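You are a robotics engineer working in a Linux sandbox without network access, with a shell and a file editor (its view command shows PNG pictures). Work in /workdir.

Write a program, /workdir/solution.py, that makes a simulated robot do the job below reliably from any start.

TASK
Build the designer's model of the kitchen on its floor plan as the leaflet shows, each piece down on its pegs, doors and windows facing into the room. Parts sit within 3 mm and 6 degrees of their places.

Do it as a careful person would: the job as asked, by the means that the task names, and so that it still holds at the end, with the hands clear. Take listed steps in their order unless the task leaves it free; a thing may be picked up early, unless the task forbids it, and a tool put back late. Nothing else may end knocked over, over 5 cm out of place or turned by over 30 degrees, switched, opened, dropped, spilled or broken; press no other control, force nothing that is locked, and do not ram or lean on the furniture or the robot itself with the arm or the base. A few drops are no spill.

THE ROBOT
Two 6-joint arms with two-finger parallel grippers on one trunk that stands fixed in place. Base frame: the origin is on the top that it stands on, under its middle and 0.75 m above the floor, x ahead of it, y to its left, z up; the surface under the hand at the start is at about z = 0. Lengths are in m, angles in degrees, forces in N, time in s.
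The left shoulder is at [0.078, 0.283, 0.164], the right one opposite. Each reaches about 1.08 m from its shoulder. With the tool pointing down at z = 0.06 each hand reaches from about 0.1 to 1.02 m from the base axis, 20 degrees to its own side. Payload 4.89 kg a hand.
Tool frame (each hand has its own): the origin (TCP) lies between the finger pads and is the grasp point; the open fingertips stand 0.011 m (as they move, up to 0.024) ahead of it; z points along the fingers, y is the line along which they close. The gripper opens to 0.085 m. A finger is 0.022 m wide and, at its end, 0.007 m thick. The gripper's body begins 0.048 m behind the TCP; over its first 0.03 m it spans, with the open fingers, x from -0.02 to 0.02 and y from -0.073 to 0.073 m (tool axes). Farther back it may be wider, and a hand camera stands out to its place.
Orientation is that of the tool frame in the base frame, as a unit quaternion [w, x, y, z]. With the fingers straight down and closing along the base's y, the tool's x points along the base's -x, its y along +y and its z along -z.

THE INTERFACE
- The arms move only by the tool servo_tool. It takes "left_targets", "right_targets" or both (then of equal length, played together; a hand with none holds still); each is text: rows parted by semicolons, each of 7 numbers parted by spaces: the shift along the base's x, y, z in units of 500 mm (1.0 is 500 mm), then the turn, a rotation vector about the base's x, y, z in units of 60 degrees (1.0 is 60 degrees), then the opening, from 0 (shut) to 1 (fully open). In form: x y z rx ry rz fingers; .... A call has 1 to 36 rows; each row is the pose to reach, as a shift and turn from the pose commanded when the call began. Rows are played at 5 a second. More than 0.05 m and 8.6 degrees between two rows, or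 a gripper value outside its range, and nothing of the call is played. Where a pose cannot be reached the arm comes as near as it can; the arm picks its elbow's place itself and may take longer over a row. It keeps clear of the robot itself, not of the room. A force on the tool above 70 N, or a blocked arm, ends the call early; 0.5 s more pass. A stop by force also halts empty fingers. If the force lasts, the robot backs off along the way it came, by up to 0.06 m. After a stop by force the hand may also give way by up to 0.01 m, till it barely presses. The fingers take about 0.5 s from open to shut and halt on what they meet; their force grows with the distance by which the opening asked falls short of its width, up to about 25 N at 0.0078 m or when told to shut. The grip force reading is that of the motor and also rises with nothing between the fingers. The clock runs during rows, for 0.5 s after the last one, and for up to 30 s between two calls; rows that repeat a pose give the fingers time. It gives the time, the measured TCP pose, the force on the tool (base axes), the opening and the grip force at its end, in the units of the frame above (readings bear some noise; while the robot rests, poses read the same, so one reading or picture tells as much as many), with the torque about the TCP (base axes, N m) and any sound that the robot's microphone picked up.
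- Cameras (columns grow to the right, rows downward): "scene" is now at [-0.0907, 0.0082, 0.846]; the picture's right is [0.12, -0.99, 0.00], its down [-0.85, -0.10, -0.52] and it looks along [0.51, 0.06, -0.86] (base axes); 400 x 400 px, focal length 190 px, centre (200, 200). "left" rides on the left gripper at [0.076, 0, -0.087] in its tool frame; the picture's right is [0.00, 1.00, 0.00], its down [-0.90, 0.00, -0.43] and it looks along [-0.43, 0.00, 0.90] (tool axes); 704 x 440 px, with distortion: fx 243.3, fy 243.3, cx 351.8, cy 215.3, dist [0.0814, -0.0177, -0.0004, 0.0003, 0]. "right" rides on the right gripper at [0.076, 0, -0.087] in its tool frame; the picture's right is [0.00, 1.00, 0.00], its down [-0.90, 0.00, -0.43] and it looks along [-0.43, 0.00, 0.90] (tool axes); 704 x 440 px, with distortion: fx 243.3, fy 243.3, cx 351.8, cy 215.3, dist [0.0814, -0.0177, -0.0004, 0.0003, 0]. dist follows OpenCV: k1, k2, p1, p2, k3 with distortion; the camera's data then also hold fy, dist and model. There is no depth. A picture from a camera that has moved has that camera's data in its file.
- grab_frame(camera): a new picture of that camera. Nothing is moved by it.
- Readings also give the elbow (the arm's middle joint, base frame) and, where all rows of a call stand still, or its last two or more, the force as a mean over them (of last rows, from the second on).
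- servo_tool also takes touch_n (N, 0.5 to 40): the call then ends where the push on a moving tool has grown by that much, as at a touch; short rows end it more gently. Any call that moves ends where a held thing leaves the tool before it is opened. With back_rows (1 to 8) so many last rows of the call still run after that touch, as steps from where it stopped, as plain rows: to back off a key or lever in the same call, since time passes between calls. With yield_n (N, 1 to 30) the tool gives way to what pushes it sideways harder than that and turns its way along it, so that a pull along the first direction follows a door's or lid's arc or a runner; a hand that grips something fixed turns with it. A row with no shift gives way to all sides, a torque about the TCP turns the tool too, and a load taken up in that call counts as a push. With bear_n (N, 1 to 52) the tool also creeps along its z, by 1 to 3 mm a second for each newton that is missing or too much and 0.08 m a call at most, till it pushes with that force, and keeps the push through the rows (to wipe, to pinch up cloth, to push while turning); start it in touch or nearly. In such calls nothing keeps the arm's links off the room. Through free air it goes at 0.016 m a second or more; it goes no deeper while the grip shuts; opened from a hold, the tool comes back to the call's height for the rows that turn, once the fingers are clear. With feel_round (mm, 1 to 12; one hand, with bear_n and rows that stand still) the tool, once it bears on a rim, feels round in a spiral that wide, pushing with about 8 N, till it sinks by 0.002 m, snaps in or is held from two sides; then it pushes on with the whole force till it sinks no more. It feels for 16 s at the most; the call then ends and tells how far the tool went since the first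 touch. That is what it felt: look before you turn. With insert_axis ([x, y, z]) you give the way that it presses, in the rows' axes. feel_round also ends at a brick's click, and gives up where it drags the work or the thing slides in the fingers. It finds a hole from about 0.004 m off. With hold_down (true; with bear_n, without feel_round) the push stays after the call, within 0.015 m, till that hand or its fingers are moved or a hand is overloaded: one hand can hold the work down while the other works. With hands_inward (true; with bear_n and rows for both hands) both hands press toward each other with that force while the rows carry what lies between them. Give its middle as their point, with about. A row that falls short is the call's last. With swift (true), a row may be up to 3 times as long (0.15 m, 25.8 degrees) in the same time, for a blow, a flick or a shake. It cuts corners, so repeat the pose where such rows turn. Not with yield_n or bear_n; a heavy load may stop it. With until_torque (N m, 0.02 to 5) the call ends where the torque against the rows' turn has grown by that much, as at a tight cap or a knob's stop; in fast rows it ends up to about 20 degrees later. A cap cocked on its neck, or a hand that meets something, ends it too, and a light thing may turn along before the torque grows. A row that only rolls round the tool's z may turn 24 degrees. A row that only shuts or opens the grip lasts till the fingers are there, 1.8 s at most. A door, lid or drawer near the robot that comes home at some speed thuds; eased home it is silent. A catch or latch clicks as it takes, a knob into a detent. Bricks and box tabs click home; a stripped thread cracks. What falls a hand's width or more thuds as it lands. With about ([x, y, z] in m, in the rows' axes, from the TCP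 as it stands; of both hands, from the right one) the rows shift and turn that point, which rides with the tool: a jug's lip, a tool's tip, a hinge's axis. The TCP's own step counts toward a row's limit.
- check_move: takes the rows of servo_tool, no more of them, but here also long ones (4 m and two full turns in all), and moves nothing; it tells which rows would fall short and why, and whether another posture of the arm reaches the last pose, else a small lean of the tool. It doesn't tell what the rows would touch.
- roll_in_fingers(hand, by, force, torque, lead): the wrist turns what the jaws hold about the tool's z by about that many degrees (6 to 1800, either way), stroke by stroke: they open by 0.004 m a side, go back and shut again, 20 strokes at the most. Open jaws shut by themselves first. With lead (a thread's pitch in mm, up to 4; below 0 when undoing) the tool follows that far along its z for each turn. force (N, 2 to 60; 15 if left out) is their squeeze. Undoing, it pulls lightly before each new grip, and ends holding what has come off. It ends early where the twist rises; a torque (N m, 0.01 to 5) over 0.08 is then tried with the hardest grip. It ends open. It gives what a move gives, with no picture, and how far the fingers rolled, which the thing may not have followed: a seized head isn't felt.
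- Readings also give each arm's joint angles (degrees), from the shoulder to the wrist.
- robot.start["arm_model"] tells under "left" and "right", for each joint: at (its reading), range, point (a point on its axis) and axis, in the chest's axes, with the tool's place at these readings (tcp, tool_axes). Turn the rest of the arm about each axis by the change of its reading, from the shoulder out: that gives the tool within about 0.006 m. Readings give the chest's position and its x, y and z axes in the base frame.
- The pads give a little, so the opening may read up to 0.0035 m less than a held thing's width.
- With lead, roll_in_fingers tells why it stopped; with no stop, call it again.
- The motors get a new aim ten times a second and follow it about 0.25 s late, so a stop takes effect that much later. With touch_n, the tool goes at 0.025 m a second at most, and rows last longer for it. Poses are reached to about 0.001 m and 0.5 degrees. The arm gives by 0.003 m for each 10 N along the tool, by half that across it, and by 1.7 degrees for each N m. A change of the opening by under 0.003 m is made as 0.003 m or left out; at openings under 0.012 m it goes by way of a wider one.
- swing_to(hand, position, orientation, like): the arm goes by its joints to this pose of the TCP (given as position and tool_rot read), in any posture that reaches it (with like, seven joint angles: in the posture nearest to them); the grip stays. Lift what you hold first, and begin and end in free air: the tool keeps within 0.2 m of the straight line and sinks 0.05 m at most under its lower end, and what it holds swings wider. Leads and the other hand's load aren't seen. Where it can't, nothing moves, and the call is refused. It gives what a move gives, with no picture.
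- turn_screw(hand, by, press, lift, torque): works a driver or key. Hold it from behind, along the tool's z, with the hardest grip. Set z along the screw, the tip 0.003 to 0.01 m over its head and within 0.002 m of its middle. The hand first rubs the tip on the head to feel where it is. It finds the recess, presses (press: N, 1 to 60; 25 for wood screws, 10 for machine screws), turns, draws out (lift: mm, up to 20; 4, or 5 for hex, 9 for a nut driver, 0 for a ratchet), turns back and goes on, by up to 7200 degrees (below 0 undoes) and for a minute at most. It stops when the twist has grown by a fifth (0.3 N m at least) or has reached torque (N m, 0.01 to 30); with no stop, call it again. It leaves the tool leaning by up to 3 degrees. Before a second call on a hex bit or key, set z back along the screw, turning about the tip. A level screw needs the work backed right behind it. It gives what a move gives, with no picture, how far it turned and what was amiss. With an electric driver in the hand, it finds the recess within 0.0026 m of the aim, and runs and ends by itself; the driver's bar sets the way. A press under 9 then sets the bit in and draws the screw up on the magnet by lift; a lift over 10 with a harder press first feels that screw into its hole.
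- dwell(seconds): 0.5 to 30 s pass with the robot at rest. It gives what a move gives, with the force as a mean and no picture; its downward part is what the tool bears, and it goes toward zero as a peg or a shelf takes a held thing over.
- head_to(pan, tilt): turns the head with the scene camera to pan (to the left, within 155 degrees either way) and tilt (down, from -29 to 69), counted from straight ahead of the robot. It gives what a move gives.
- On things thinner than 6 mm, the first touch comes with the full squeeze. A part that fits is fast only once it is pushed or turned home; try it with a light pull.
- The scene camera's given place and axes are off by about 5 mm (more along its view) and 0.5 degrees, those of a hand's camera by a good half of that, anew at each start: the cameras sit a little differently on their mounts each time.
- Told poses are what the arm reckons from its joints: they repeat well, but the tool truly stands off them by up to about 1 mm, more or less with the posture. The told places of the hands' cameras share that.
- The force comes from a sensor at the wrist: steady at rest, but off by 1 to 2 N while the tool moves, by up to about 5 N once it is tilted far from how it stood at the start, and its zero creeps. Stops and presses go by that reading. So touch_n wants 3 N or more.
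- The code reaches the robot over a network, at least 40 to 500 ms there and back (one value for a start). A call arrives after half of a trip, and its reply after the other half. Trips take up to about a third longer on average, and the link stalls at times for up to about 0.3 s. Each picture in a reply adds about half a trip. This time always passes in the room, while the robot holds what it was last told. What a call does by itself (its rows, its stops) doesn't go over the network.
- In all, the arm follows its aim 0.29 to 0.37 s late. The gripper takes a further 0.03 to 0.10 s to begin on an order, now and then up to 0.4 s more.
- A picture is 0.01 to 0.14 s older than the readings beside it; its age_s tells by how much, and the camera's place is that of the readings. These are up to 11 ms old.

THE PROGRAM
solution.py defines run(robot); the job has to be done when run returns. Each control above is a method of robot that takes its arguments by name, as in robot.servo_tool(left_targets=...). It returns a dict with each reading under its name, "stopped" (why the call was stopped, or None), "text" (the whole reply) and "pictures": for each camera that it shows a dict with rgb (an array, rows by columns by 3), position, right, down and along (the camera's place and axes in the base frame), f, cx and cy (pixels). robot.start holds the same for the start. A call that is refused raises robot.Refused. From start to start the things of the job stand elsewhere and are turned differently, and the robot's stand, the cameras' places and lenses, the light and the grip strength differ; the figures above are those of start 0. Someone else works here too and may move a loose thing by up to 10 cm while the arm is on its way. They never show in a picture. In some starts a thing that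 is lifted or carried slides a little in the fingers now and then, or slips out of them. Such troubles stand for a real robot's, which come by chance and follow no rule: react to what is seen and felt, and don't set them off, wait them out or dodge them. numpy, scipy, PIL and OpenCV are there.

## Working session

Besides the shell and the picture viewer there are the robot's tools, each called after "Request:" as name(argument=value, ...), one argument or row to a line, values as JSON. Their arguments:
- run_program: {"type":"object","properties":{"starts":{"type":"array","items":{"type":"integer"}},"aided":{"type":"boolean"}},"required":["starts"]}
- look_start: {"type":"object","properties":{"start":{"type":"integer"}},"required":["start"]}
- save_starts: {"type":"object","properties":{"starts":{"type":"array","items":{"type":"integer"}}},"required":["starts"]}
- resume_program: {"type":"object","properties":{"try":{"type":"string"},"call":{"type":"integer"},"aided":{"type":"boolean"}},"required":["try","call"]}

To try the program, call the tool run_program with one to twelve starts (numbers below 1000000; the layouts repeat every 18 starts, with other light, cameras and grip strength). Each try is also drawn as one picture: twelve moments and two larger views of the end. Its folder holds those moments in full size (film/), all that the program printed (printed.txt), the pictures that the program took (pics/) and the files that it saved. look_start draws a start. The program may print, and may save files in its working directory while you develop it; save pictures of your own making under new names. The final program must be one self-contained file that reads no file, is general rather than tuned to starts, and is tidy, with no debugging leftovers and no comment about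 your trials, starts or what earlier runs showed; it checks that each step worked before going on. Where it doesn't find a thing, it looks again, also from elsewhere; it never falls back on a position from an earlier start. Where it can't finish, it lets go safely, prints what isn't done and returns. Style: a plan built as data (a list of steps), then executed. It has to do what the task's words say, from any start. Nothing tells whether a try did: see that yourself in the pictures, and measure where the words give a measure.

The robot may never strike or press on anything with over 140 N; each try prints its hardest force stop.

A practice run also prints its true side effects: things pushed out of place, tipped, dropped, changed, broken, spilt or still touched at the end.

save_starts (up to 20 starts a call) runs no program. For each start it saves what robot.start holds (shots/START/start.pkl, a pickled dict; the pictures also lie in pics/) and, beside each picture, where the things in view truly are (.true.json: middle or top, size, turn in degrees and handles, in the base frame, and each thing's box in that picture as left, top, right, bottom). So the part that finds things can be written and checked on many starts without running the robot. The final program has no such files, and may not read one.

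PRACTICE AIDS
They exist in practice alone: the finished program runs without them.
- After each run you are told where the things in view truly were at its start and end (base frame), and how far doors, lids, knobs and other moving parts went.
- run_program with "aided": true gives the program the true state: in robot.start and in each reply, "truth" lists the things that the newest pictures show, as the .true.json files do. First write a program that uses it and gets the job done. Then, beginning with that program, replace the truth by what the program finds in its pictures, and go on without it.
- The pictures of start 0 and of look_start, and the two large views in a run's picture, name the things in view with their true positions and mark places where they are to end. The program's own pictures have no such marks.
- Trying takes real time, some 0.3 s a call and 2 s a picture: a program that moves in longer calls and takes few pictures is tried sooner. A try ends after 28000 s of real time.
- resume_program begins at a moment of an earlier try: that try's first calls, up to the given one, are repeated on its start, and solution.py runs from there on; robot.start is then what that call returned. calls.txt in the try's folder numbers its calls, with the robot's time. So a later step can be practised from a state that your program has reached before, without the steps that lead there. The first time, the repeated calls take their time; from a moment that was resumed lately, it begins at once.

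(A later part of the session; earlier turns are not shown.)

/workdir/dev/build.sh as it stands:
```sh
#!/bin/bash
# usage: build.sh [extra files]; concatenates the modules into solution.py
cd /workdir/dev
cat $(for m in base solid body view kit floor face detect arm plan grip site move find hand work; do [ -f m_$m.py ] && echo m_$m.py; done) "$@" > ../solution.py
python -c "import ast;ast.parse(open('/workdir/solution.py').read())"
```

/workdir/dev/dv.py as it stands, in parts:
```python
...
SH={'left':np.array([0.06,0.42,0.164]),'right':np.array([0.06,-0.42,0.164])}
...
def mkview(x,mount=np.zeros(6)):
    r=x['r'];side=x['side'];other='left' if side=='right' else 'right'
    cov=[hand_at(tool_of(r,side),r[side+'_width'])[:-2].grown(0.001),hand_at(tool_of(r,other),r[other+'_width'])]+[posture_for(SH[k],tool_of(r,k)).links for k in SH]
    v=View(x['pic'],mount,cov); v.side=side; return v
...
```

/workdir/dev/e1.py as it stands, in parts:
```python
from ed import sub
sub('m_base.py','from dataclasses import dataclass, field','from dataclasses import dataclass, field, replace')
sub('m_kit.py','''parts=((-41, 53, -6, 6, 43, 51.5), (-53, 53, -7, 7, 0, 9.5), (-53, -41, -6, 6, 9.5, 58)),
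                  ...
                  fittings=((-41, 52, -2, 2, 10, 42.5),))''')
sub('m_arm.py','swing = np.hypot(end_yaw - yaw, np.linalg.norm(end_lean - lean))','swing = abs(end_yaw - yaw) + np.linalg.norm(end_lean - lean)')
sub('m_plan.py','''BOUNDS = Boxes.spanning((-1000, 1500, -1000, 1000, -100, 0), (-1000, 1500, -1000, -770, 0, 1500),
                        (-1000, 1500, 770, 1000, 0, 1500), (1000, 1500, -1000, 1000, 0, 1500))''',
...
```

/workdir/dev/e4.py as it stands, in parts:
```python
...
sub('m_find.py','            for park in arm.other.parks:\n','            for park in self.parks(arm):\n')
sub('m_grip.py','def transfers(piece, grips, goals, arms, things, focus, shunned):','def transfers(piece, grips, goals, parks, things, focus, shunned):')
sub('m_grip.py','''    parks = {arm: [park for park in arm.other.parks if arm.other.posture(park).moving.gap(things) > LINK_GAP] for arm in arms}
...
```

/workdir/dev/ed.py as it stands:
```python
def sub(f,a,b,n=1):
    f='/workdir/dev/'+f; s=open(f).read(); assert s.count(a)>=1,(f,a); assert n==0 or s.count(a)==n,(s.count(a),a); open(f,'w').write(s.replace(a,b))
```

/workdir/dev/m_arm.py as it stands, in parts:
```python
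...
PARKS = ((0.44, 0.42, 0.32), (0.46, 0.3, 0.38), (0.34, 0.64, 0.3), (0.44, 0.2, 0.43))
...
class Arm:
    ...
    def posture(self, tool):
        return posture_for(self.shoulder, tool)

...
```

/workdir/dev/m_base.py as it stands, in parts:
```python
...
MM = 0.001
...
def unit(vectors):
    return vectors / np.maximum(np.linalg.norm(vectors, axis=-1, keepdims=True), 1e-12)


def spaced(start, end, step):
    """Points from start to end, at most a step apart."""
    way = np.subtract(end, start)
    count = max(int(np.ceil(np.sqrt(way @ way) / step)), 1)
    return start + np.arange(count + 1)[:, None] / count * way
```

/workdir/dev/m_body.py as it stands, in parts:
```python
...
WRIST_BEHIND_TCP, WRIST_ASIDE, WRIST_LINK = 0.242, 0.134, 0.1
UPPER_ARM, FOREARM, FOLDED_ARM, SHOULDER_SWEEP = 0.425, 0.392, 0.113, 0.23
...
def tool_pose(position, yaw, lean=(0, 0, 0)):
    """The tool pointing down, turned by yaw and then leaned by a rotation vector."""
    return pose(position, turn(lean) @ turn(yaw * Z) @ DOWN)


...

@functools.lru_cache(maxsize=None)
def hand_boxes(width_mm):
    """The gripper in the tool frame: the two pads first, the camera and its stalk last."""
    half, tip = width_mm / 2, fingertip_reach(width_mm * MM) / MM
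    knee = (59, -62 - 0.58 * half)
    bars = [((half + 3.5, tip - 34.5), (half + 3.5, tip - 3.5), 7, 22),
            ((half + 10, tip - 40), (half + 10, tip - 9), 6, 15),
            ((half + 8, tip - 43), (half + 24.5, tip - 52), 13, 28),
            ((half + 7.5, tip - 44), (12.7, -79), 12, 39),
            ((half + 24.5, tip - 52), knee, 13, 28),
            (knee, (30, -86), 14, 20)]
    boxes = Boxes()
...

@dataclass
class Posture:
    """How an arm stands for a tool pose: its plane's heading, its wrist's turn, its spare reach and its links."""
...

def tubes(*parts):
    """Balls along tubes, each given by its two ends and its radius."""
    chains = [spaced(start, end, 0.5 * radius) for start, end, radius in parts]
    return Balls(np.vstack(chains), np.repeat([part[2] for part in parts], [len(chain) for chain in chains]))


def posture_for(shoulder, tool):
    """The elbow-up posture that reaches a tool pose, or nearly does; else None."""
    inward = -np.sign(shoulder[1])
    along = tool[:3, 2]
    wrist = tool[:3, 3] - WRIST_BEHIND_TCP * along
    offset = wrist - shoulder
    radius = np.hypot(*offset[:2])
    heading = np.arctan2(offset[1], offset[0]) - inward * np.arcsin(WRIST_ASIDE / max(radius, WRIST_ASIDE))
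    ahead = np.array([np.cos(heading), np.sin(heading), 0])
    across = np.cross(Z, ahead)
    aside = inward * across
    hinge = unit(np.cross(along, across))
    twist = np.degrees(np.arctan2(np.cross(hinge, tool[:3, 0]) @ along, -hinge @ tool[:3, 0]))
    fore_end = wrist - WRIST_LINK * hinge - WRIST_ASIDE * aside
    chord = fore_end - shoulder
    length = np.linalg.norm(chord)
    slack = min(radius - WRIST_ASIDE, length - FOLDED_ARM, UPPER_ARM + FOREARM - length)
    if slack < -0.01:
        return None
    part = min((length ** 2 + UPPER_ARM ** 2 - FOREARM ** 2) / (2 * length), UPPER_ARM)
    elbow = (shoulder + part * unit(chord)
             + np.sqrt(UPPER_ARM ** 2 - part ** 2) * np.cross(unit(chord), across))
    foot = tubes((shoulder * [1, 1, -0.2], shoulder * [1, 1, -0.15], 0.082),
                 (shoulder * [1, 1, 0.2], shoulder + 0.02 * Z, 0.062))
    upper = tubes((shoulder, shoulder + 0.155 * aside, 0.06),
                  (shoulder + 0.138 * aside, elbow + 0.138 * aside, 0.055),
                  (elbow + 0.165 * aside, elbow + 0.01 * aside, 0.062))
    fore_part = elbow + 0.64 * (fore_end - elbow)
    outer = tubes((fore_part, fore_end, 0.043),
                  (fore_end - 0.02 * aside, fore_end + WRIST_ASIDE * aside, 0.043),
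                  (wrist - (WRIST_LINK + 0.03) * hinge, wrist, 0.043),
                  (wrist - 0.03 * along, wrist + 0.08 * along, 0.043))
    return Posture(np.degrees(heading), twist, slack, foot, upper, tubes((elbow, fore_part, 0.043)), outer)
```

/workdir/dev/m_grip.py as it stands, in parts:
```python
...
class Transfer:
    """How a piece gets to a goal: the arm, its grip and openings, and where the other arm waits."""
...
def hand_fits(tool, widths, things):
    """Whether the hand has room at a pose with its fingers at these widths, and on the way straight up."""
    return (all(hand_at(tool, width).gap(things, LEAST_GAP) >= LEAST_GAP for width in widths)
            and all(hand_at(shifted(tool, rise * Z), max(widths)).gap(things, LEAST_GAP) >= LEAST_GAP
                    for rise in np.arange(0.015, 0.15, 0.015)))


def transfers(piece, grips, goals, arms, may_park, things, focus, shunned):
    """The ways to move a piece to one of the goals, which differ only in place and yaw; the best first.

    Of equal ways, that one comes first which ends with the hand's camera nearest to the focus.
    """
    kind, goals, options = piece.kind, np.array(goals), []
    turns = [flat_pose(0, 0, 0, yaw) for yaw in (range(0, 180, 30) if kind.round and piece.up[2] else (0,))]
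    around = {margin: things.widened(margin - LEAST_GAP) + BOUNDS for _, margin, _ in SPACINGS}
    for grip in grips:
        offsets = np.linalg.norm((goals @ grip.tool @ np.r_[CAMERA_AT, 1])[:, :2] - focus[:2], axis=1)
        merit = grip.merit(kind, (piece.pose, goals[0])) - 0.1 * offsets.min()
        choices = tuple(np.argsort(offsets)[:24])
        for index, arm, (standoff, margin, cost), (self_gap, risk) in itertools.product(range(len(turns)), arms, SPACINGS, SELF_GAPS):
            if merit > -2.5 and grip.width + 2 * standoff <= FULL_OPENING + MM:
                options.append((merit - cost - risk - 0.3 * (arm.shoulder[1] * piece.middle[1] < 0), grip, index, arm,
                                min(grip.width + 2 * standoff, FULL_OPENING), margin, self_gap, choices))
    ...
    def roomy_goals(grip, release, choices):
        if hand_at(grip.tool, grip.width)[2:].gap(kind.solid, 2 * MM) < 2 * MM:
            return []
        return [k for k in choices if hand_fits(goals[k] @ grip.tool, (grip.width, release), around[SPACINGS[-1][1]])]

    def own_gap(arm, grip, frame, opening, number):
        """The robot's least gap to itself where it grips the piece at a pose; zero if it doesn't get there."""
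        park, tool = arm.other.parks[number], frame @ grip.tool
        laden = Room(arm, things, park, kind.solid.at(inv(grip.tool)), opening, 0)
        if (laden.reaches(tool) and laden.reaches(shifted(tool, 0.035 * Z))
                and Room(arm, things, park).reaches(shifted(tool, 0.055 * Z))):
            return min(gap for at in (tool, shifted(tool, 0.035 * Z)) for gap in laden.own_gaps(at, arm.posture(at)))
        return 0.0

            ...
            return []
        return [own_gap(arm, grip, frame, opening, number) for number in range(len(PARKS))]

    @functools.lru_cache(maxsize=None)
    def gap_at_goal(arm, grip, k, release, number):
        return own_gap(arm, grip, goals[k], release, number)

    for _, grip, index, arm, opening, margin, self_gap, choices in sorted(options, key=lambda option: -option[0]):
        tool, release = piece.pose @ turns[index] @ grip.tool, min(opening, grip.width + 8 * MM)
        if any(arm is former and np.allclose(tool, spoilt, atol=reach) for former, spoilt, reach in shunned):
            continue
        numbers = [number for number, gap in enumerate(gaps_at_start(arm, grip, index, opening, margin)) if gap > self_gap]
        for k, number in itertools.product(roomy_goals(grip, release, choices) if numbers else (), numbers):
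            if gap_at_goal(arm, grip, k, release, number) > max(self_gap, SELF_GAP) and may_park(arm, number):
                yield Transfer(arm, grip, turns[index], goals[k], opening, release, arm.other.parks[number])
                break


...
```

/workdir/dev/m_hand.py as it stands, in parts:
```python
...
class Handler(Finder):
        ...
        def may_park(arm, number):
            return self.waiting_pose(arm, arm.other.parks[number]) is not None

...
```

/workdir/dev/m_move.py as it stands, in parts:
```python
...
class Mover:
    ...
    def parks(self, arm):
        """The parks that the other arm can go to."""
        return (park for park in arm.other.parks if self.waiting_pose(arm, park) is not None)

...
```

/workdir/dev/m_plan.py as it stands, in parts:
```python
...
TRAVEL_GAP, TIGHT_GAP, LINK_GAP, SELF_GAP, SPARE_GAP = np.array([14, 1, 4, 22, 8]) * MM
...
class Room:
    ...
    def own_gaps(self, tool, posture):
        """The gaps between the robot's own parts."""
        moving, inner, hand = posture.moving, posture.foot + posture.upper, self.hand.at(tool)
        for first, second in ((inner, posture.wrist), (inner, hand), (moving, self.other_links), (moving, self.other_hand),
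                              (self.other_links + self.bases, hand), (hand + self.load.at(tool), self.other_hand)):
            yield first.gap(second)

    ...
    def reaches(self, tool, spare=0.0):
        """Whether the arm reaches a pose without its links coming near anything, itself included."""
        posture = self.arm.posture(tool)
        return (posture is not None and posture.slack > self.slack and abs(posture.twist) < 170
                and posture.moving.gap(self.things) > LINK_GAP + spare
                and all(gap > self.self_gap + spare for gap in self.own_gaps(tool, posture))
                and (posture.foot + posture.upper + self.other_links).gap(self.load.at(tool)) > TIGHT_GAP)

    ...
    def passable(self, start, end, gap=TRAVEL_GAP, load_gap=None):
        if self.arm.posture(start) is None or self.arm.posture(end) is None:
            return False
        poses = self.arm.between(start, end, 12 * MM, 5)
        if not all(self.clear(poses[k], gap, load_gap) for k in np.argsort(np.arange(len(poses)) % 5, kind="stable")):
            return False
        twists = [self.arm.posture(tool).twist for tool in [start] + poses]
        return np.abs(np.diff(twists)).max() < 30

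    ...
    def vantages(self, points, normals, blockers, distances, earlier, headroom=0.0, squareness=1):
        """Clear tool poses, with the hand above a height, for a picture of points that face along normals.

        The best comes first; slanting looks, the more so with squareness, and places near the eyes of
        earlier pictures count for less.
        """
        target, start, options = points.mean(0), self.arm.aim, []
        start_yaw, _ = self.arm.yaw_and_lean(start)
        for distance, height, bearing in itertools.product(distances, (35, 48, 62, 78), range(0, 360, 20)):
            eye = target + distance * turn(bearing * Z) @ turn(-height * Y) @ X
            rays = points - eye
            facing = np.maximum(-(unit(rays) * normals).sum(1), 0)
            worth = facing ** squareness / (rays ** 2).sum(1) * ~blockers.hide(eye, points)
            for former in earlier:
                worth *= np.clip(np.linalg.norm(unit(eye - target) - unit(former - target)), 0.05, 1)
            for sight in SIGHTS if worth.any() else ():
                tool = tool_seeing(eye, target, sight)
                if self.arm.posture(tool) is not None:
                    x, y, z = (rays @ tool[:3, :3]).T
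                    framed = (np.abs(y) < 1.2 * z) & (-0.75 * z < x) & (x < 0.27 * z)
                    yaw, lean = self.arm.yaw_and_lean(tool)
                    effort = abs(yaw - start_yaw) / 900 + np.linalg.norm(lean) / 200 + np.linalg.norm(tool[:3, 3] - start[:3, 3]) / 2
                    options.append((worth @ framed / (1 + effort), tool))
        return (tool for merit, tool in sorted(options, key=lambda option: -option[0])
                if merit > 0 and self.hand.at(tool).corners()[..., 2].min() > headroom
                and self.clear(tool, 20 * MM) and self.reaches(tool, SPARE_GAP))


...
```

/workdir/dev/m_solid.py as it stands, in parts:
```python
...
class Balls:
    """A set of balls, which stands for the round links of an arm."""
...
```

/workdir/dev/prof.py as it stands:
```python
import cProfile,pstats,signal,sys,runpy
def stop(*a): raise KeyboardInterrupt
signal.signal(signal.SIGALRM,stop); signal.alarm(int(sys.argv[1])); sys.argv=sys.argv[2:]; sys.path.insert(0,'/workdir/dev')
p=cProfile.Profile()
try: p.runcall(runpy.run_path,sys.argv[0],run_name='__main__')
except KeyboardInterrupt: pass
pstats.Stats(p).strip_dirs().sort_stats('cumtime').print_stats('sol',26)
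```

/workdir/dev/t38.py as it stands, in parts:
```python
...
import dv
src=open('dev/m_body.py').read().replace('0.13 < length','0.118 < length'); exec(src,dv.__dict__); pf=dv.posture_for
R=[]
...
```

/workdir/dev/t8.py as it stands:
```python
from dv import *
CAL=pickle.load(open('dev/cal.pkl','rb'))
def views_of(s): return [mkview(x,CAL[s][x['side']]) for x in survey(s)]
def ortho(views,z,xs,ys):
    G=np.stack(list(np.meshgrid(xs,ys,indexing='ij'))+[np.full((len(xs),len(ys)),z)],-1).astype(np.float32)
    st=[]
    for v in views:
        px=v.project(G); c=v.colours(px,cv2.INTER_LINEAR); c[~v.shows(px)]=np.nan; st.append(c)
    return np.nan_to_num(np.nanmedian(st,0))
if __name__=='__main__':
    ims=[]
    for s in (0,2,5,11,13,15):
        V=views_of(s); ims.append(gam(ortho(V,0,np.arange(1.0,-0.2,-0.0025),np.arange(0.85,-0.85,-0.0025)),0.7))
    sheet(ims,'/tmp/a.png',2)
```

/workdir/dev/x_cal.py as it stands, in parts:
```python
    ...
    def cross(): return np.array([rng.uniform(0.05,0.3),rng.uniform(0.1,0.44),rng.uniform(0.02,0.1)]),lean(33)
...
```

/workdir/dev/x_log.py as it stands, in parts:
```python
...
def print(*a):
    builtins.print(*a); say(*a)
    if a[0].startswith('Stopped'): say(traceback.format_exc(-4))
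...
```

```bash
cd /workdir/dev; python - <<'E'
from ed import sub
s=open('m_body.py').read(); i=s.index('@dataclass\nclass Posture')
s=s[:i]+'''def tubes(*parts):
    """Balls along tubes, each given by its two ends and its radius."""
    chains = [spaced(start, end, 0.5 * radius) for start, end, radius in parts]
    return Balls(np.vstack(chains), np.repeat([part[2] for part in parts], [len(chain) for chain in chains]))


class Posture:
    """How an arm stands, elbow up, for a tool pose: its plane's heading, its wrist's twist and its links.

    The slack is the reach that it has to spare; below zero, the pose is out of reach.
    """

    def __init__(self, shoulder, tool):
        inward = -np.sign(shoulder[1])
        self.shoulder, self.along = shoulder, tool[:3, 2]
        self.wrist = tool[:3, 3] - WRIST_BEHIND_TCP * self.along
        x, y, _ = self.wrist - shoulder
        radius = np.hypot(x, y)
        heading = np.arctan2(y, x) - inward * np.arcsin(WRIST_ASIDE / max(radius, WRIST_ASIDE))
        across = np.array([-np.sin(heading), np.cos(heading), 0])
        self.heading, self.aside, self.hinge = np.degrees(heading), inward * across, unit(cross(self.along, across))
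        self.twist = np.degrees(np.arctan2(-self.hinge @ tool[:3, 1], -self.hinge @ tool[:3, 0]))
        self.fore_end = self.wrist - WRIST_LINK * self.hinge - WRIST_ASIDE * self.aside
        length = np.linalg.norm(self.fore_end - shoulder)
        chord = (self.fore_end - shoulder) / length
        self.slack = min(radius - WRIST_ASIDE, length - FOLDED_ARM, UPPER_ARM + FOREARM - length)
        part = min((length ** 2 + UPPER_ARM ** 2 - FOREARM ** 2) / (2 * length), UPPER_ARM)
        self.elbow = shoulder + part * chord + np.sqrt(UPPER_ARM ** 2 - part ** 2) * cross(chord, across)

    @functools.cached_property
    def foot(self):
        return tubes((self.shoulder * [1, 1, -0.2], self.shoulder * [1, 1, -0.15], 0.082),
                     (self.shoulder * [1, 1, 0.2], self.shoulder + 0.02 * Z, 0.062))

    @functools.cached_property
    def upper(self):
        shoulder, elbow, aside = self.shoulder, self.elbow, self.aside
        return tubes((shoulder, shoulder + 0.155 * aside, 0.06), (shoulder + 0.138 * aside, elbow + 0.138 * aside, 0.055),
                     (elbow + 0.165 * aside, elbow + 0.01 * aside, 0.062))

    @functools.cached_property
    def outer(self):
        """The end of the forearm, and the wrist."""
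        fore_end, wrist = self.fore_end, self.wrist
        return tubes((0.36 * self.elbow + 0.64 * fore_end, fore_end, 0.043),
                     (fore_end - 0.02 * self.aside, fore_end + WRIST_ASIDE * self.aside, 0.043),
                     (wrist - (WRIST_LINK + 0.03) * self.hinge, wrist, 0.043),
                     (wrist - 0.03 * self.along, wrist + 0.08 * self.along, 0.043))

    @functools.cached_property
    def moving(self):
        return self.upper + tubes((self.elbow, self.outer.middles[0], 0.043)) + self.outer

    @property
    def links(self):
        return self.foot + self.moving
'''
open('m_body.py','w').write(s)
sub('m_base.py','''def spaced(''','''def cross(a, b):
    return np.array([a[1] * b[2] - a[2] * b[1], a[2] * b[0] - a[0] * b[2], a[0] * b[1] - a[1] * b[0]])


def spaced(''')
sub('m_arm.py','return posture_for(self.shoulder, tool)','return Posture(self.shoulder, tool)')
sub('m_plan.py','(inner, posture.wrist)','(inner, posture.outer)')
sub('m_plan.py','(posture is not None and posture.slack','(posture.slack')
sub('m_plan.py','''        if self.arm.posture(start) is None or self.arm.posture(end) is None:
            return False
''','')
sub('m_plan.py','if self.arm.posture(tool) is not None:','if self.arm.posture(tool).slack > self.slack:')
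sub('m_grip.py','''    @functools.lru_cache(maxsize=None)
    def gaps_at_start(arm, grip, index, opening, margin):
        frame = piece.pose @ turns[index]
        if arm.posture(frame @ grip.tool) is None or not hand_fits(frame @ grip.tool, (grip.width, opening), around[margin]):
            return []
        return [own_gap(arm, grip, frame, opening, number) for number in range(len(PARKS))]

    @functools.lru_cache(maxsize=None)
    def gap_at_goal(arm, grip, k, release, number):
        return own_gap(arm, grip, goals[k], release, number)
''','''    @functools.lru_cache(maxsize=None)
    def roomy_start(grip, index, opening, margin):
        return hand_fits(frames[index] @ grip.tool, (grip.width, opening), around[margin])
''')
sub('m_grip.py','''    def own_gap(arm, grip, frame, opening, number):
        """The robot's least gap to itself where it grips the piece at a pose; zero if it doesn't get there."""
        park, tool = arm.other.parks[number], frame @ grip.tool
''','''    @functools.lru_cache(maxsize=None)
    def own_gap(arm, grip, index, opening, number):
        """The robot's least gap to itself where it grips the piece at one of the frames; zero if it doesn't get there."""
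        park, tool = arm.other.parks[number], frames[index] @ grip.tool
''')
sub('m_grip.py','''    around = {''','''    frames = [*piece.pose @ turns, *goals]
    around = {''')
s=open('m_grip.py').read(); i=s.index("        tool, release = piece.pose @ turns[index]"); j=s.index("                yield Transfer(")
s=s[:i]+'''        tool, release = frames[index] @ grip.tool, min(opening, grip.width + 8 * MM)
        if (not (roomy_start(grip, index, opening, margin) and roomy_goals(grip, release, choices))
                or arm.posture(tool).slack < 0
                or any(arm is former and np.allclose(tool, spoilt, atol=reach) for former, spoilt, reach in shunned)):
            continue
        for k, number in itertools.product(roomy_goals(grip, release, choices), range(len(PARKS))):
            if (own_gap(arm, grip, index, opening, number) > self_gap
                    and own_gap(arm, grip, len(turns) + k, release, number) > max(self_gap, SELF_GAP) and may_park(arm, number)):
'''+s[j:]
open('m_grip.py','w').write(s)
sub('dv.py',"posture_for(SH","Posture(SH")
E
grep -n "posture_for\|posture(.*None\|\.fore\b" m_*.py; cd ..; cat > dev/t96.py <<'E'
from dv import *
G={}; exec(''.join(open(f'/workdir/dev/old/v020/m_{m}.py').read() for m in ['base','solid','body']),G)
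rng=np.random.default_rng(0); w=0
for i in range(500):
    T=tool_pose(rng.uniform([0,-.6,0],[.7,.6,.4]),rng.uniform(-180,180),np.r_[rng.uniform(-40,40,2),0]); s=SH['left' if i%2 else 'right']
    p=G['posture_for'](s,T); q=Posture(s,T)
    assert (p is None)==(q.slack<0.01)
    if p: w=max(w,abs(p.twist-q.twist),np.abs(p.links.middles-q.links.middles).max())
print(w)
E
python dev/t96.py; python dev/prof.py 300 dev/dry.py 6 | cut -c1-130
```

```text
layout 6
   crown molding right w33 o49 contact [-62.   0.   8.] sh 0.19 lean 12 12 merit -0.24 park [0] shun 0
   set down crown molding [ 0.28 -0.3   0.  ]
  cpu 196 robot 1143
         96033779 function calls (95101401 primitive calls) in 197.052 seconds

   Ordered by: cumulative time
   List reduced from 2424 to 223 due to restriction <'sol'>
   List reduced from 223 to 26 due to restriction <26>

   ncalls  tottime  percall  cumtime  percall filename:lineno(function)
        1    0.000    0.000  195.928  195.928 sol:2351(carry_out)
       22    0.001    0.000  195.921    8.906 sol:2339(advance)
       21    0.002    0.000  168.605    8.029 sol:2258(fetch)
       23    0.266    0.012  125.487    5.456 sol:2026(plan)
       46   10.411    0.226  114.533    2.490 sol:1460(transfers)
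       22    0.002    0.000  113.637    5.165 sol:2252(plan_step)
    40379    0.214    0.000   60.204    0.001 sol:1453(hand_fits)
   423832    6.739    0.000   52.817    0.000 sol:126(gap)
        1    0.000    0.000   45.076   45.076 sol:2205(restage)
   508319   24.077    0.000   44.028    0.000 sol:112(distances)
   322971    1.554    0.000   43.274    0.000 sol:1456(<genexpr>)
     7641    0.306    0.000   40.335    0.005 sol:1478(roomy_goals)
    24136    0.358    0.000   39.174    0.002 sol:1250(reaches)
      217    0.012    0.000   35.598    0.164 sol:1312(way)
    16671    0.183    0.000   33.732    0.002 sol:1258(clear)
      886    0.055    0.000   33.508    0.038 sol:1264(passable)
       20    7.904    0.395   32.026    1.601 sol:1398(grips_for)
    15607    0.056    0.000   31.181    0.002 sol:1266(<genexpr>)
      168    0.005    0.000   30.113    0.179 sol:1752(way)
      217    0.013    0.000   24.834    0.114 sol:1277(plain_way)
       20    0.003    0.000   24.482    1.224 sol:2310(place)
       20    0.004    0.000   24.039    1.202 sol:2140(seat)
    12757    0.053    0.000   22.461    0.002 sol:1494(roomy_start)
   141915    0.351    0.000   21.312    0.000 sol:1234(own_gaps)
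   140440    3.795    0.000   20.934    0.000 sol:153(gap)
   136938    0.188    0.000   20.633    0.000 sol:1255(<genexpr>)

Traceback (most recent call last):
  File "/workdir/dev/t96.py", line 8, in <module>
    if p: w=max(w,abs(p.twist-q.twist),np.abs(p.links.middles-q.links.middles).max())
                                              ~~~~~~~~~~~~~~~^~~~~~~~~~~~~~~~
ValueError: operands could not be broadcast together with shapes (84,3) (83,3) 
```

```bash
cd /workdir; sed -i 's/,np.abs(p.links.middles-q.links.middles).max())/,np.abs(p.links.middles[-1]-q.links.middles[-1]).max(),np.abs(p.upper.middles[-1]-q.upper.middles[-1]).max())/' dev/t96.py; python dev/t96.py; (timeout 560 python dev/dry.py 4 2 5 > /tmp/d0.txt 2>&1 &  timeout 560 python dev/dry.py 3 10 11 > /tmp/d1.txt 2>&1; wait); cat /tmp/d0.txt /tmp/d1.txt | tr -s ' ' | cut -c1-150
```

```text
2.842170943040401e-14
layout 4
 drawer chest right w33 o49 contact [ 2. 0. 39.] sh 0.10 lean 33 33 merit 0.54 park [0] shun 0
 set down drawer chest [ 0.4 -0.17 0. ]
 island top right w55 o71 contact [ 0. 57. 8.] sh 0.33 lean 12 12 merit -0.43 park [3] shun 0
 set down island top [0.28 0.35 0. ]
 cpu 211 robot 1272
layout 2
 pantry left w33 o49 contact [-7. 0. 68.] sh 0.28 lean 33 57 merit -0.09 park [0] shun 0
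 set down pantry [0.35 0.28 0. ]
 island top right w55 o71 contact [ 0. -12. 7.] sh 0.33 lean 12 12 merit 0.28 park [3] shun 0
 set down island top [0.33 0.35 0. ]
 cpu 142 robot 1230
layout 5
 crown molding left w33 o49 contact [-23. 0. 8.] sh 0.19 lean 12 12 merit 0.13 park [0] shun 0
 set down crown molding [ 0.35 -0.32 0. ]
 cpu 105 robot 1171
layout 3
 beadboard niche right w18 o28 contact [-20. 0. 16.] sh 0.05 lean 22 22 merit 0.29 park [0] shun 0
 set down beadboard niche [ 0.33 -0.22 0. ]
 crown molding left w33 o49 contact [60. 0. 8.] sh 0.19 lean 12 12 merit -0.17 park [3] shun 0
 set down crown molding [ 0.33 -0.27 0. ]
 island top left w55 o71 contact [ 0. -57. 7.] sh 0.97 lean 33 33 merit -1.38 park [0] shun 0
 set down island top [0.28 0.33 0. ]
 cpu 339 robot 1309
layout 10
 knee wall right w20 o30 contact [-0. 0. 54.] sh 0.64 lean 0 0 merit 0.36 park [0] shun 0
 set down knee wall [ 0.38 -0.32 0. ]
 cpu 93 robot 1195
layout 11
 drawer chest right w33 o49 contact [ 2. 0. 39.] sh 0.10 lean 33 33 merit 0.54 park [0] shun 0
 set down drawer chest [ 0.53 -0.35 0. ]
 pantry right w27 o43 contact [ 0. -11. 106.] sh 0.03 lean 33 33 merit 0.34 park [0] shun 0
```

```bash
cd /workdir; dev/build.sh x_log.py
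```

```text
(no output)
```

Request:
run_program(
  starts=[21,22,10,18,19,24],
  aided=true,
)

```text
start 21: the program ran to its end; ended at 2204 s after 950 calls; force stops 0; side effects: none; picture: runs/027_start21/film.png
truly, at the start (base frame, m): model floor middle [0.351, 0.041, 0.013], turned -88.0 degrees; model drawer chest middle [0.302, -0.201, 0.028], turned -80.0 degrees; model beadboard niche middle [0.363, -0.257, 0.017], turned -97.0 degrees; model china cupboard middle [0.554, -0.353, 0.024], turned 102.0 degrees; model pantry middle [0.311, -0.329, 0.066], turned -168.0 degrees; model pantry middle [0.421, -0.265, 0.066], turned 148.0 degrees; model crown molding middle [0.1, -0.227, 0.006], turned -10.0 degrees; model fridge middle [0.537, 0.488, 0.052], turned 57.0 degrees; model fridge cupboard middle [0.579, 0.327, 0.016], turned -26.0 degrees; model island base middle [0.331, 0.323, 0.025], turned -175.0 degrees; model sink unit middle [0.493, 0.336, 0.024], turned -173.0 degrees; model sink counter middle [0.408, 0.32, 0.012], turned -171.0 degrees; model microwave middle [0.43, -0.329, 0.009], turned 111.0 degrees; model hutch wall middle [0.354, 0.51, 0.078], turned 0.0 degrees; model arch middle [0.353, 0.46, 0.078], turned 0.0 degrees; model patio door wall middle [0.329, -0.405, 0.071], turned -97.0 degrees
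truly, at the end (base frame, m): model floor middle [0.351, 0.041, 0.013], turned -88.0 degrees; model drawer chest middle [0.45, -0.045, 0.048], turned -88.0 degrees; model beadboard niche middle [0.458, -0.044, 0.087], turned -88.0 degrees; model china cupboard middle [0.455, -0.044, 0.121], turned -88.0 degrees; model pantry middle [0.453, -0.099, 0.086], turned -87.0 degrees; model pantry middle [0.448, 0.01, 0.086], turned -88.0 degrees; model crown molding middle [0.45, -0.045, 0.151], turned 92.0 degrees; model fridge middle [0.442, 0.05, 0.072], turned -88.0 degrees; model fridge cupboard middle [0.442, 0.051, 0.134], turned -88.0 degrees; model island base middle [0.295, 0.071, 0.045], turned -88.0 degrees; model island top middle [0.295, 0.072, 0.068], turned 92.0 degrees; model sink unit middle [0.295, 0.179, 0.044], turned -88.0 degrees; model sink counter middle [0.294, 0.179, 0.073], turned -88.0 degrees; model microwave middle [0.342, 0.183, 0.08], turned -88.0 degrees; model pedal bin middle [0.408, 0.183, 0.032], turned 54.0 degrees; model hutch wall middle [0.473, -0.014, 0.09], turned -88.0 degrees
Trouble: the fridge cupboard isn't where it was.
The kitchen is built.

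start 22: the program ran to its end; ended at 3804 s after 1498 calls; force stops 0; side effects: none; picture: runs/027_start22/film.png
truly, at the start (base frame, m): model floor middle [0.362, 0.054, 0.013], turned -91.0 degrees; model drawer chest middle [0.138, -0.238, 0.028], turned -44.0 degrees; model beadboard niche middle [0.299, -0.186, 0.017], turned 90.0 degrees; model china cupboard middle [0.388, -0.244, 0.024], turned -60.0 degrees; model pantry middle [0.405, -0.318, 0.066], turned -75.0 degrees; model pantry middle [0.578, -0.265, 0.066], turned 138.0 degrees; model crown molding middle [0.253, -0.263, 0.006], turned -90.0 degrees; model fridge middle [0.632, 0.312, 0.052], turned 90.0 degrees; model fridge cupboard middle [0.626, 0.443, 0.016], turned 61.0 degrees; model island base middle [0.33, 0.361, 0.025], turned 178.0 degrees; model sink unit middle [0.507, 0.328, 0.024], turned -122.0 degrees; model sink counter middle [0.403, 0.366, 0.012], turned 175.0 degrees; model microwave middle [0.569, -0.381, 0.009], turned -99.0 degrees; model pedal bin middle [0.3, -0.291, 0.012], turned -16.0 degrees; model hutch wall middle [0.442, 0.543, 0.078], turned 2.0 degrees; model arch middle [0.444, 0.493, 0.078], turned 2.0 degrees
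truly, at the end (base frame, m): model floor middle [0.362, 0.054, 0.013], turned -91.0 degrees; model drawer chest middle [0.456, -0.037, 0.048], turned -91.0 degrees; model beadboard niche middle [0.464, -0.037, 0.087], turned -91.0 degrees; model china cupboard middle [0.462, -0.037, 0.121], turned -91.0 degrees; model pantry middle [0.457, 0.017, 0.086], turned -91.0 degrees; model pantry middle [0.455, -0.092, 0.086], turned -91.0 degrees; model crown molding middle [0.456, -0.037, 0.151], turned -91.0 degrees; model fridge middle [0.453, 0.058, 0.072], turned -91.0 degrees; model fridge cupboard middle [0.453, 0.058, 0.134], turned -91.0 degrees; model island base middle [0.308, 0.088, 0.045], turned -91.0 degrees; model island top middle [0.308, 0.088, 0.068], turned 89.0 degrees; model sink unit middle [0.313, 0.195, 0.044], turned -91.0 degrees; model sink counter middle [0.314, 0.195, 0.073], turned -91.0 degrees; model microwave middle [0.362, 0.188, 0.083], turned -90.0 degrees; model hutch wall middle [0.442, 0.543, 0.078], turned 2.0 degrees; model arch middle [0.444, 0.493, 0.078], turned 2.0 degrees
Trouble: the balustrade has left the fingers.
Trouble: the island top has left the fingers.
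The microwave isn't down on its pegs.
Trouble: the left arm fell short.
Trouble: the left arm fell short.
Trouble: the left arm fell short.
Trouble: the left arm fell short.
Trouble: the left arm fell short.
Trouble: the left arm fell short.
Trouble: the left arm fell short.
Trouble: the left arm fell short.
Stopped: too long.
Traceback (most recent call last):
  File "solution.py", line 2512, in run
    _run(Spy(robot))
    ~~~~^^^^^^^^^^^^
  File "solution.py", line 2388, in run
    builder.finish()
    ~~~~~~~~~~~~~~^^
  File "solution.py", line 2377, in finish
    self.send_off(arm)
    ~~~~~~~~~~~~~^^^^^
  File "solution.py", line 1803, in send_off
    self.make_way(arm, park)
    ~~~~~~~~~~~~~^^^^^^^^^^^
  File "solution.py", line 1789, in make_way
    self.go(arm.other, park)
    ~~~~~~~^^^^^^^^^^^^^^^^^
  File "solution.py", line 1764, in go
    arm.move(corner, CARRY_PACE if arm.load else 1)
    ~~~~~~~~^^^^^^^^^^^^^^^^^^^^^^^^^^^^^^^^^^^^^^^
  File "solution.py", line 1180, in move
    stopped = self.play(poses + [end], **options)
  File "solution.py", line 2433, in g
    r = f(self, *a, **k)
  File "solution.py", line 1164, in play
    self.reading = self.robot.servo_tool(**self.targets(poses[:count]), **options)
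                   ~~~~~~~~~~~~~~~~~~~~~^^^^^^^^^^^^^^^^^^^^^^^^^^^^^^^^^^^^^^^^^^
  File "solution.py", line 2420, in g
    if STATE['t'] > 3800: raise SystemError('too long')
                          ^^^^^^^^^^^^^^^^^^^^^^^^^^^^^
SystemError: too long

start 10: the program ran to its end; ended at 3812 s after 1019 calls; force stops 0; side effects: pressed on nook window with the arm or base; picture: runs/027_start10/film.png
truly, at the start (base frame, m): model floor middle [0.353, -0.059, 0.013], turned -85.0 degrees; model drawer chest middle [0.299, -0.329, 0.028], turned 1.0 degrees; model beadboard niche middle [0.52, -0.499, 0.017], turned -130.0 degrees; model china cupboard middle [0.421, -0.359, 0.024], turned -108.0 degrees; model pantry middle [0.476, -0.391, 0.066], turned 11.0 degrees; model pantry middle [0.178, -0.314, 0.066], turned 2.0 degrees; model crown molding middle [0.225, -0.345, 0.006], turned -91.0 degrees; model fridge middle [0.535, 0.263, 0.052], turned 42.0 degrees; model fridge cupboard middle [0.655, 0.26, 0.016], turned 28.0 degrees; model island base middle [0.334, 0.232, 0.025], turned 180.0 degrees; model island top middle [0.242, 0.239, 0.005], turned -4.0 degrees; model sink unit middle [0.459, 0.226, 0.024], turned 174.0 degrees; model sink counter middle [0.399, 0.243, 0.012], turned 178.0 degrees; model hutch wall middle [0.349, 0.408, 0.078], turned -7.0 degrees; model arch middle [0.343, 0.358, 0.078], turned -7.0 degrees; model patio door wall middle [0.332, -0.485, 0.071], turned -91.0 degrees
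truly, at the end (base frame, m): model floor middle [0.353, -0.059, 0.013], turned -85.0 degrees; model drawer chest middle [0.322, -0.335, 0.028], turned -10.0 degrees; model beadboard niche middle [0.52, -0.499, 0.017], turned -130.0 degrees; model china cupboard middle [0.421, -0.359, 0.024], turned -108.0 degrees; model pantry middle [0.476, -0.391, 0.066], turned 11.0 degrees; model pantry middle [0.235, -0.318, 0.041], turned -10.0 degrees; model crown molding middle [0.225, -0.345, 0.006], turned -91.0 degrees; model fridge middle [0.535, 0.263, 0.052], turned 42.0 degrees; model fridge cupboard middle [0.655, 0.26, 0.016], turned 28.0 degrees; model island base middle [0.334, 0.232, 0.025], turned 180.0 degrees; model island top middle [0.242, 0.239, 0.005], turned -4.0 degrees; model sink unit middle [0.459, 0.226, 0.024], turned 174.0 degrees; model sink counter middle [0.399, 0.243, 0.012], turned 178.0 degrees; model microwave middle [0.299, -0.591, 0.009], turned 41.0 degrees; model pedal bin middle [0.171, -0.249, 0.012], turned -11.0 degrees; model hutch wall middle [0.349, 0.408, 0.078], turned -7.0 degrees
Trouble: the pantry isn't where it was.
Trouble: the pantry isn't where it was.
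Trouble: the drawer chest isn't where it was.
Trouble: the pantry isn't where it was.
Trouble: the crown molding isn't where it was.
Stopped: too long.
Traceback (most recent call last):
  File "solution.py", line 2512, in run
    _run(Spy(robot))
    ~~~~^^^^^^^^^^^^
  File "solution.py", line 2388, in run
    builder.finish()
    ~~~~~~~~~~~~~~^^
  File "solution.py", line 2377, in finish
    self.send_off(arm)
    ~~~~~~~~~~~~~^^^^^
  File "solution.py", line 1803, in send_off
    self.make_way(arm, park)
    ~~~~~~~~~~~~~^^^^^^^^^^^
  File "solution.py", line 1789, in make_way
    self.go(arm.other, park)
    ~~~~~~~^^^^^^^^^^^^^^^^^
  File "solution.py", line 1764, in go
    arm.move(corner, CARRY_PACE if arm.load else 1)
    ~~~~~~~~^^^^^^^^^^^^^^^^^^^^^^^^^^^^^^^^^^^^^^^
  File "solution.py", line 1180, in move
    stopped = self.play(poses + [end], **options)
  File "solution.py", line 2433, in g
    r = f(self, *a, **k)
  File "solution.py", line 1164, in play
    self.reading = self.robot.servo_tool(**self.targets(poses[:count]), **options)
                   ~~~~~~~~~~~~~~~~~~~~~^^^^^^^^^^^^^^^^^^^^^^^^^^^^^^^^^^^^^^^^^^
  File "solution.py", line 2420, in g
    if STATE['t'] > 3800: raise SystemError('too long')
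                          ^^^^^^^^^^^^^^^^^^^^^^^^^^^^^
SystemError: too long

start 18: the program ran to its end; ended at 1928 s after 920 calls; force stops 0; side effects: none; picture: runs/027_start18/film.png
truly, at the start (base frame, m): model floor middle [0.346, 0.046, 0.013], turned -89.0 degrees; model drawer chest middle [0.277, -0.251, 0.028], turned -90.0 degrees; model beadboard niche middle [0.324, -0.195, 0.017], turned -90.0 degrees; model china cupboard middle [0.41, -0.217, 0.024], turned -100.0 degrees; model pantry middle [0.672, -0.247, 0.066], turned -13.0 degrees; model pantry middle [0.408, -0.303, 0.066], turned -100.0 degrees; model crown molding middle [0.156, -0.282, 0.006], turned 1.0 degrees; model fridge middle [0.669, 0.388, 0.052], turned -156.0 degrees; model fridge cupboard middle [0.584, 0.355, 0.016], turned 147.0 degrees; model island base middle [0.325, 0.314, 0.025], turned -179.0 degrees; model island top middle [0.193, 0.339, 0.005], turned 15.0 degrees; model sink unit middle [0.498, 0.364, 0.024], turned -168.0 degrees; model sink counter middle [0.414, 0.312, 0.012], turned 162.0 degrees; model microwave middle [0.21, -0.347, 0.009], turned 34.0 degrees; model pedal bin middle [0.624, -0.215, 0.012], turned 128.0 degrees; model hutch wall middle [0.29, 0.526, 0.078], turned 4.0 degrees
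truly, at the end (base frame, m): model floor middle [0.346, 0.046, 0.013], turned -89.0 degrees; model drawer chest middle [0.442, -0.043, 0.048], turned -89.0 degrees; model beadboard niche middle [0.45, -0.043, 0.087], turned -89.0 degrees; model china cupboard middle [0.447, -0.043, 0.121], turned -89.0 degrees; model pantry middle [0.443, -0.097, 0.086], turned -90.0 degrees; model pantry middle [0.441, 0.012, 0.086], turned -89.0 degrees; model crown molding middle [0.442, -0.042, 0.151], turned 90.0 degrees; model fridge middle [0.437, 0.052, 0.072], turned -90.0 degrees; model fridge cupboard middle [0.437, 0.052, 0.134], turned -90.0 degrees; model island base middle [0.291, 0.078, 0.045], turned -89.0 degrees; model island top middle [0.291, 0.078, 0.068], turned -89.0 degrees; model sink unit middle [0.294, 0.186, 0.044], turned -89.0 degrees; model sink counter middle [0.294, 0.186, 0.073], turned -89.0 degrees; model microwave middle [0.342, 0.188, 0.08], turned -89.0 degrees; model pedal bin middle [0.406, 0.186, 0.032], turned 69.0 degrees; model hutch wall middle [0.466, -0.012, 0.09], turned 91.0 degrees
Trouble: the crown molding isn't where it was.
Trouble: the crown molding has left the fingers.
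The kitchen is built.

start 19: the program ran to its end; ended at 1716 s after 845 calls; force stops 0; side effects: none; picture: runs/027_start19/film.png
truly, at the start (base frame, m): model floor middle [0.364, 0.051, 0.013], turned -91.0 degrees; model drawer chest middle [0.278, -0.197, 0.028], turned 118.0 degrees; model beadboard niche middle [0.349, -0.204, 0.017], turned -83.0 degrees; model china cupboard middle [0.42, -0.194, 0.024], turned -91.0 degrees; model pantry middle [0.14, -0.214, 0.066], turned -40.0 degrees; model pantry middle [0.369, -0.286, 0.066], turned -92.0 degrees; model crown molding middle [0.152, -0.341, 0.006], turned -86.0 degrees; model fridge middle [0.566, 0.331, 0.052], turned 43.0 degrees; model fridge cupboard middle [0.66, 0.401, 0.016], turned 77.0 degrees; model island base middle [0.327, 0.329, 0.025], turned 177.0 degrees; model island top middle [0.244, 0.343, 0.005], turned -8.0 degrees; model sink unit middle [0.473, 0.325, 0.024], turned -172.0 degrees; model sink counter middle [0.525, 0.483, 0.012], turned -5.0 degrees; model microwave middle [0.607, -0.237, 0.009], turned -129.0 degrees; model pedal bin middle [0.6, -0.366, 0.012], turned -66.0 degrees; model hutch wall middle [0.334, 0.503, 0.078], turned -4.0 degrees
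truly, at the end (base frame, m): model floor middle [0.364, 0.05, 0.013], turned -91.0 degrees; model drawer chest middle [0.458, -0.041, 0.048], turned -91.0 degrees; model beadboard niche middle [0.465, -0.041, 0.087], turned -91.0 degrees; model china cupboard middle [0.463, -0.041, 0.121], turned -91.0 degrees; model pantry middle [0.456, -0.096, 0.086], turned -91.0 degrees; model pantry middle [0.459, 0.013, 0.086], turned -91.0 degrees; model crown molding middle [0.458, -0.041, 0.151], turned -91.0 degrees; model fridge middle [0.455, 0.055, 0.072], turned -91.0 degrees; model fridge cupboard middle [0.455, 0.055, 0.134], turned -91.0 degrees; model island base middle [0.309, 0.084, 0.045], turned -91.0 degrees; model island top middle [0.309, 0.085, 0.068], turned 89.0 degrees; model sink unit middle [0.316, 0.192, 0.044], turned -91.0 degrees; model sink counter middle [0.316, 0.192, 0.073], turned -91.0 degrees; model microwave middle [0.364, 0.193, 0.08], turned -91.0 degrees; model pedal bin middle [0.429, 0.189, 0.032], turned 84.0 degrees; model hutch wall middle [0.482, -0.012, 0.09], turned 89.0 degrees
The kitchen is built.

start 24: the program ran to its end; ended at 726 s after 384 calls; force stops 0; side effects: none; picture: runs/027_start24/film.png
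truly, at the start (base frame, m): model floor middle [0.365, 0.004, 0.013], turned -93.0 degrees; model drawer chest middle [0.291, -0.238, 0.028], turned -106.0 degrees; model beadboard niche middle [0.357, -0.264, 0.017], turned -100.0 degrees; model china cupboard middle [0.409, -0.267, 0.024], turned -76.0 degrees; model pantry middle [0.572, -0.27, 0.066], turned 86.0 degrees; model pantry middle [0.583, -0.385, 0.066], turned -154.0 degrees; model crown molding middle [0.11, -0.263, 0.006], turned -154.0 degrees; model fridge middle [0.551, 0.284, 0.052], turned -21.0 degrees; model fridge cupboard middle [0.654, 0.351, 0.016], turned -152.0 degrees; model island base middle [0.334, 0.301, 0.025], turned -176.0 degrees; model island top middle [0.222, 0.318, 0.005], turned 91.0 degrees; model sink unit middle [0.472, 0.279, 0.024], turned 176.0 degrees; model sink counter middle [0.414, 0.312, 0.012], turned 178.0 degrees; model microwave middle [0.425, -0.344, 0.009], turned 178.0 degrees; model pedal bin middle [0.384, -0.341, 0.012], turned -32.0 degrees; model hutch wall middle [0.378, 0.472, 0.078], turned -1.0 degrees
truly, at the end (base frame, m): model floor middle [0.365, 0.004, 0.013], turned -93.0 degrees; model drawer chest middle [0.291, -0.238, 0.028], turned -106.0 degrees; model beadboard niche middle [0.357, -0.264, 0.017], turned -100.0 degrees; model china cupboard middle [0.409, -0.267, 0.024], turned -76.0 degrees; model pantry middle [0.572, -0.27, 0.066], turned 86.0 degrees; model pantry middle [0.583, -0.385, 0.066], turned -154.0 degrees; model crown molding middle [0.11, -0.263, 0.006], turned -154.0 degrees; model fridge middle [0.551, 0.284, 0.052], turned -21.0 degrees; model fridge cupboard middle [0.654, 0.351, 0.016], turned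 -152.0 degrees; model island base middle [0.334, 0.301, 0.025], turned -176.0 degrees; model island top middle [0.222, 0.318, 0.005], turned 91.0 degrees; model sink unit middle [0.472, 0.279, 0.024], turned 176.0 degrees; model sink counter middle [0.414, 0.312, 0.012], turned 178.0 degrees; model microwave middle [0.425, -0.344, 0.009], turned 178.0 degrees; model pedal bin middle [0.384, -0.341, 0.012], turned -32.0 degrees; model hutch wall middle [0.378, 0.472, 0.078], turned -1.0 degrees
Trouble: the drawer chest isn't where it was.
Trouble: the pantry isn't where it was.
Trouble: the beadboard niche isn't where it was.
Trouble: the pantry isn't where it was.
Trouble: the pantry isn't where it was.
Trouble: the pantry isn't where it was.
Trouble: the pantry isn't where it was.
Trouble: the beadboard niche isn't where it was.
Trouble: the pantry isn't where it was.
Trouble: the pantry isn't where it was.
Trouble: the pantry isn't where it was.
Trouble: the pantry isn't where it was.
Trouble: the knee wall isn't where it was.
Trouble: the pantry isn't where it was.
Stopped: the troubles can't be mended.
Not in place: drawer chest, fridge, beadboard niche, fridge cupboard, pantry, china cupboard, pantry, crown molding, knee wall, island base, sink unit, balustrade, island top, sink counter, pedal bin, microwave, hutch wall, arch, patio door wall, window wall.
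```

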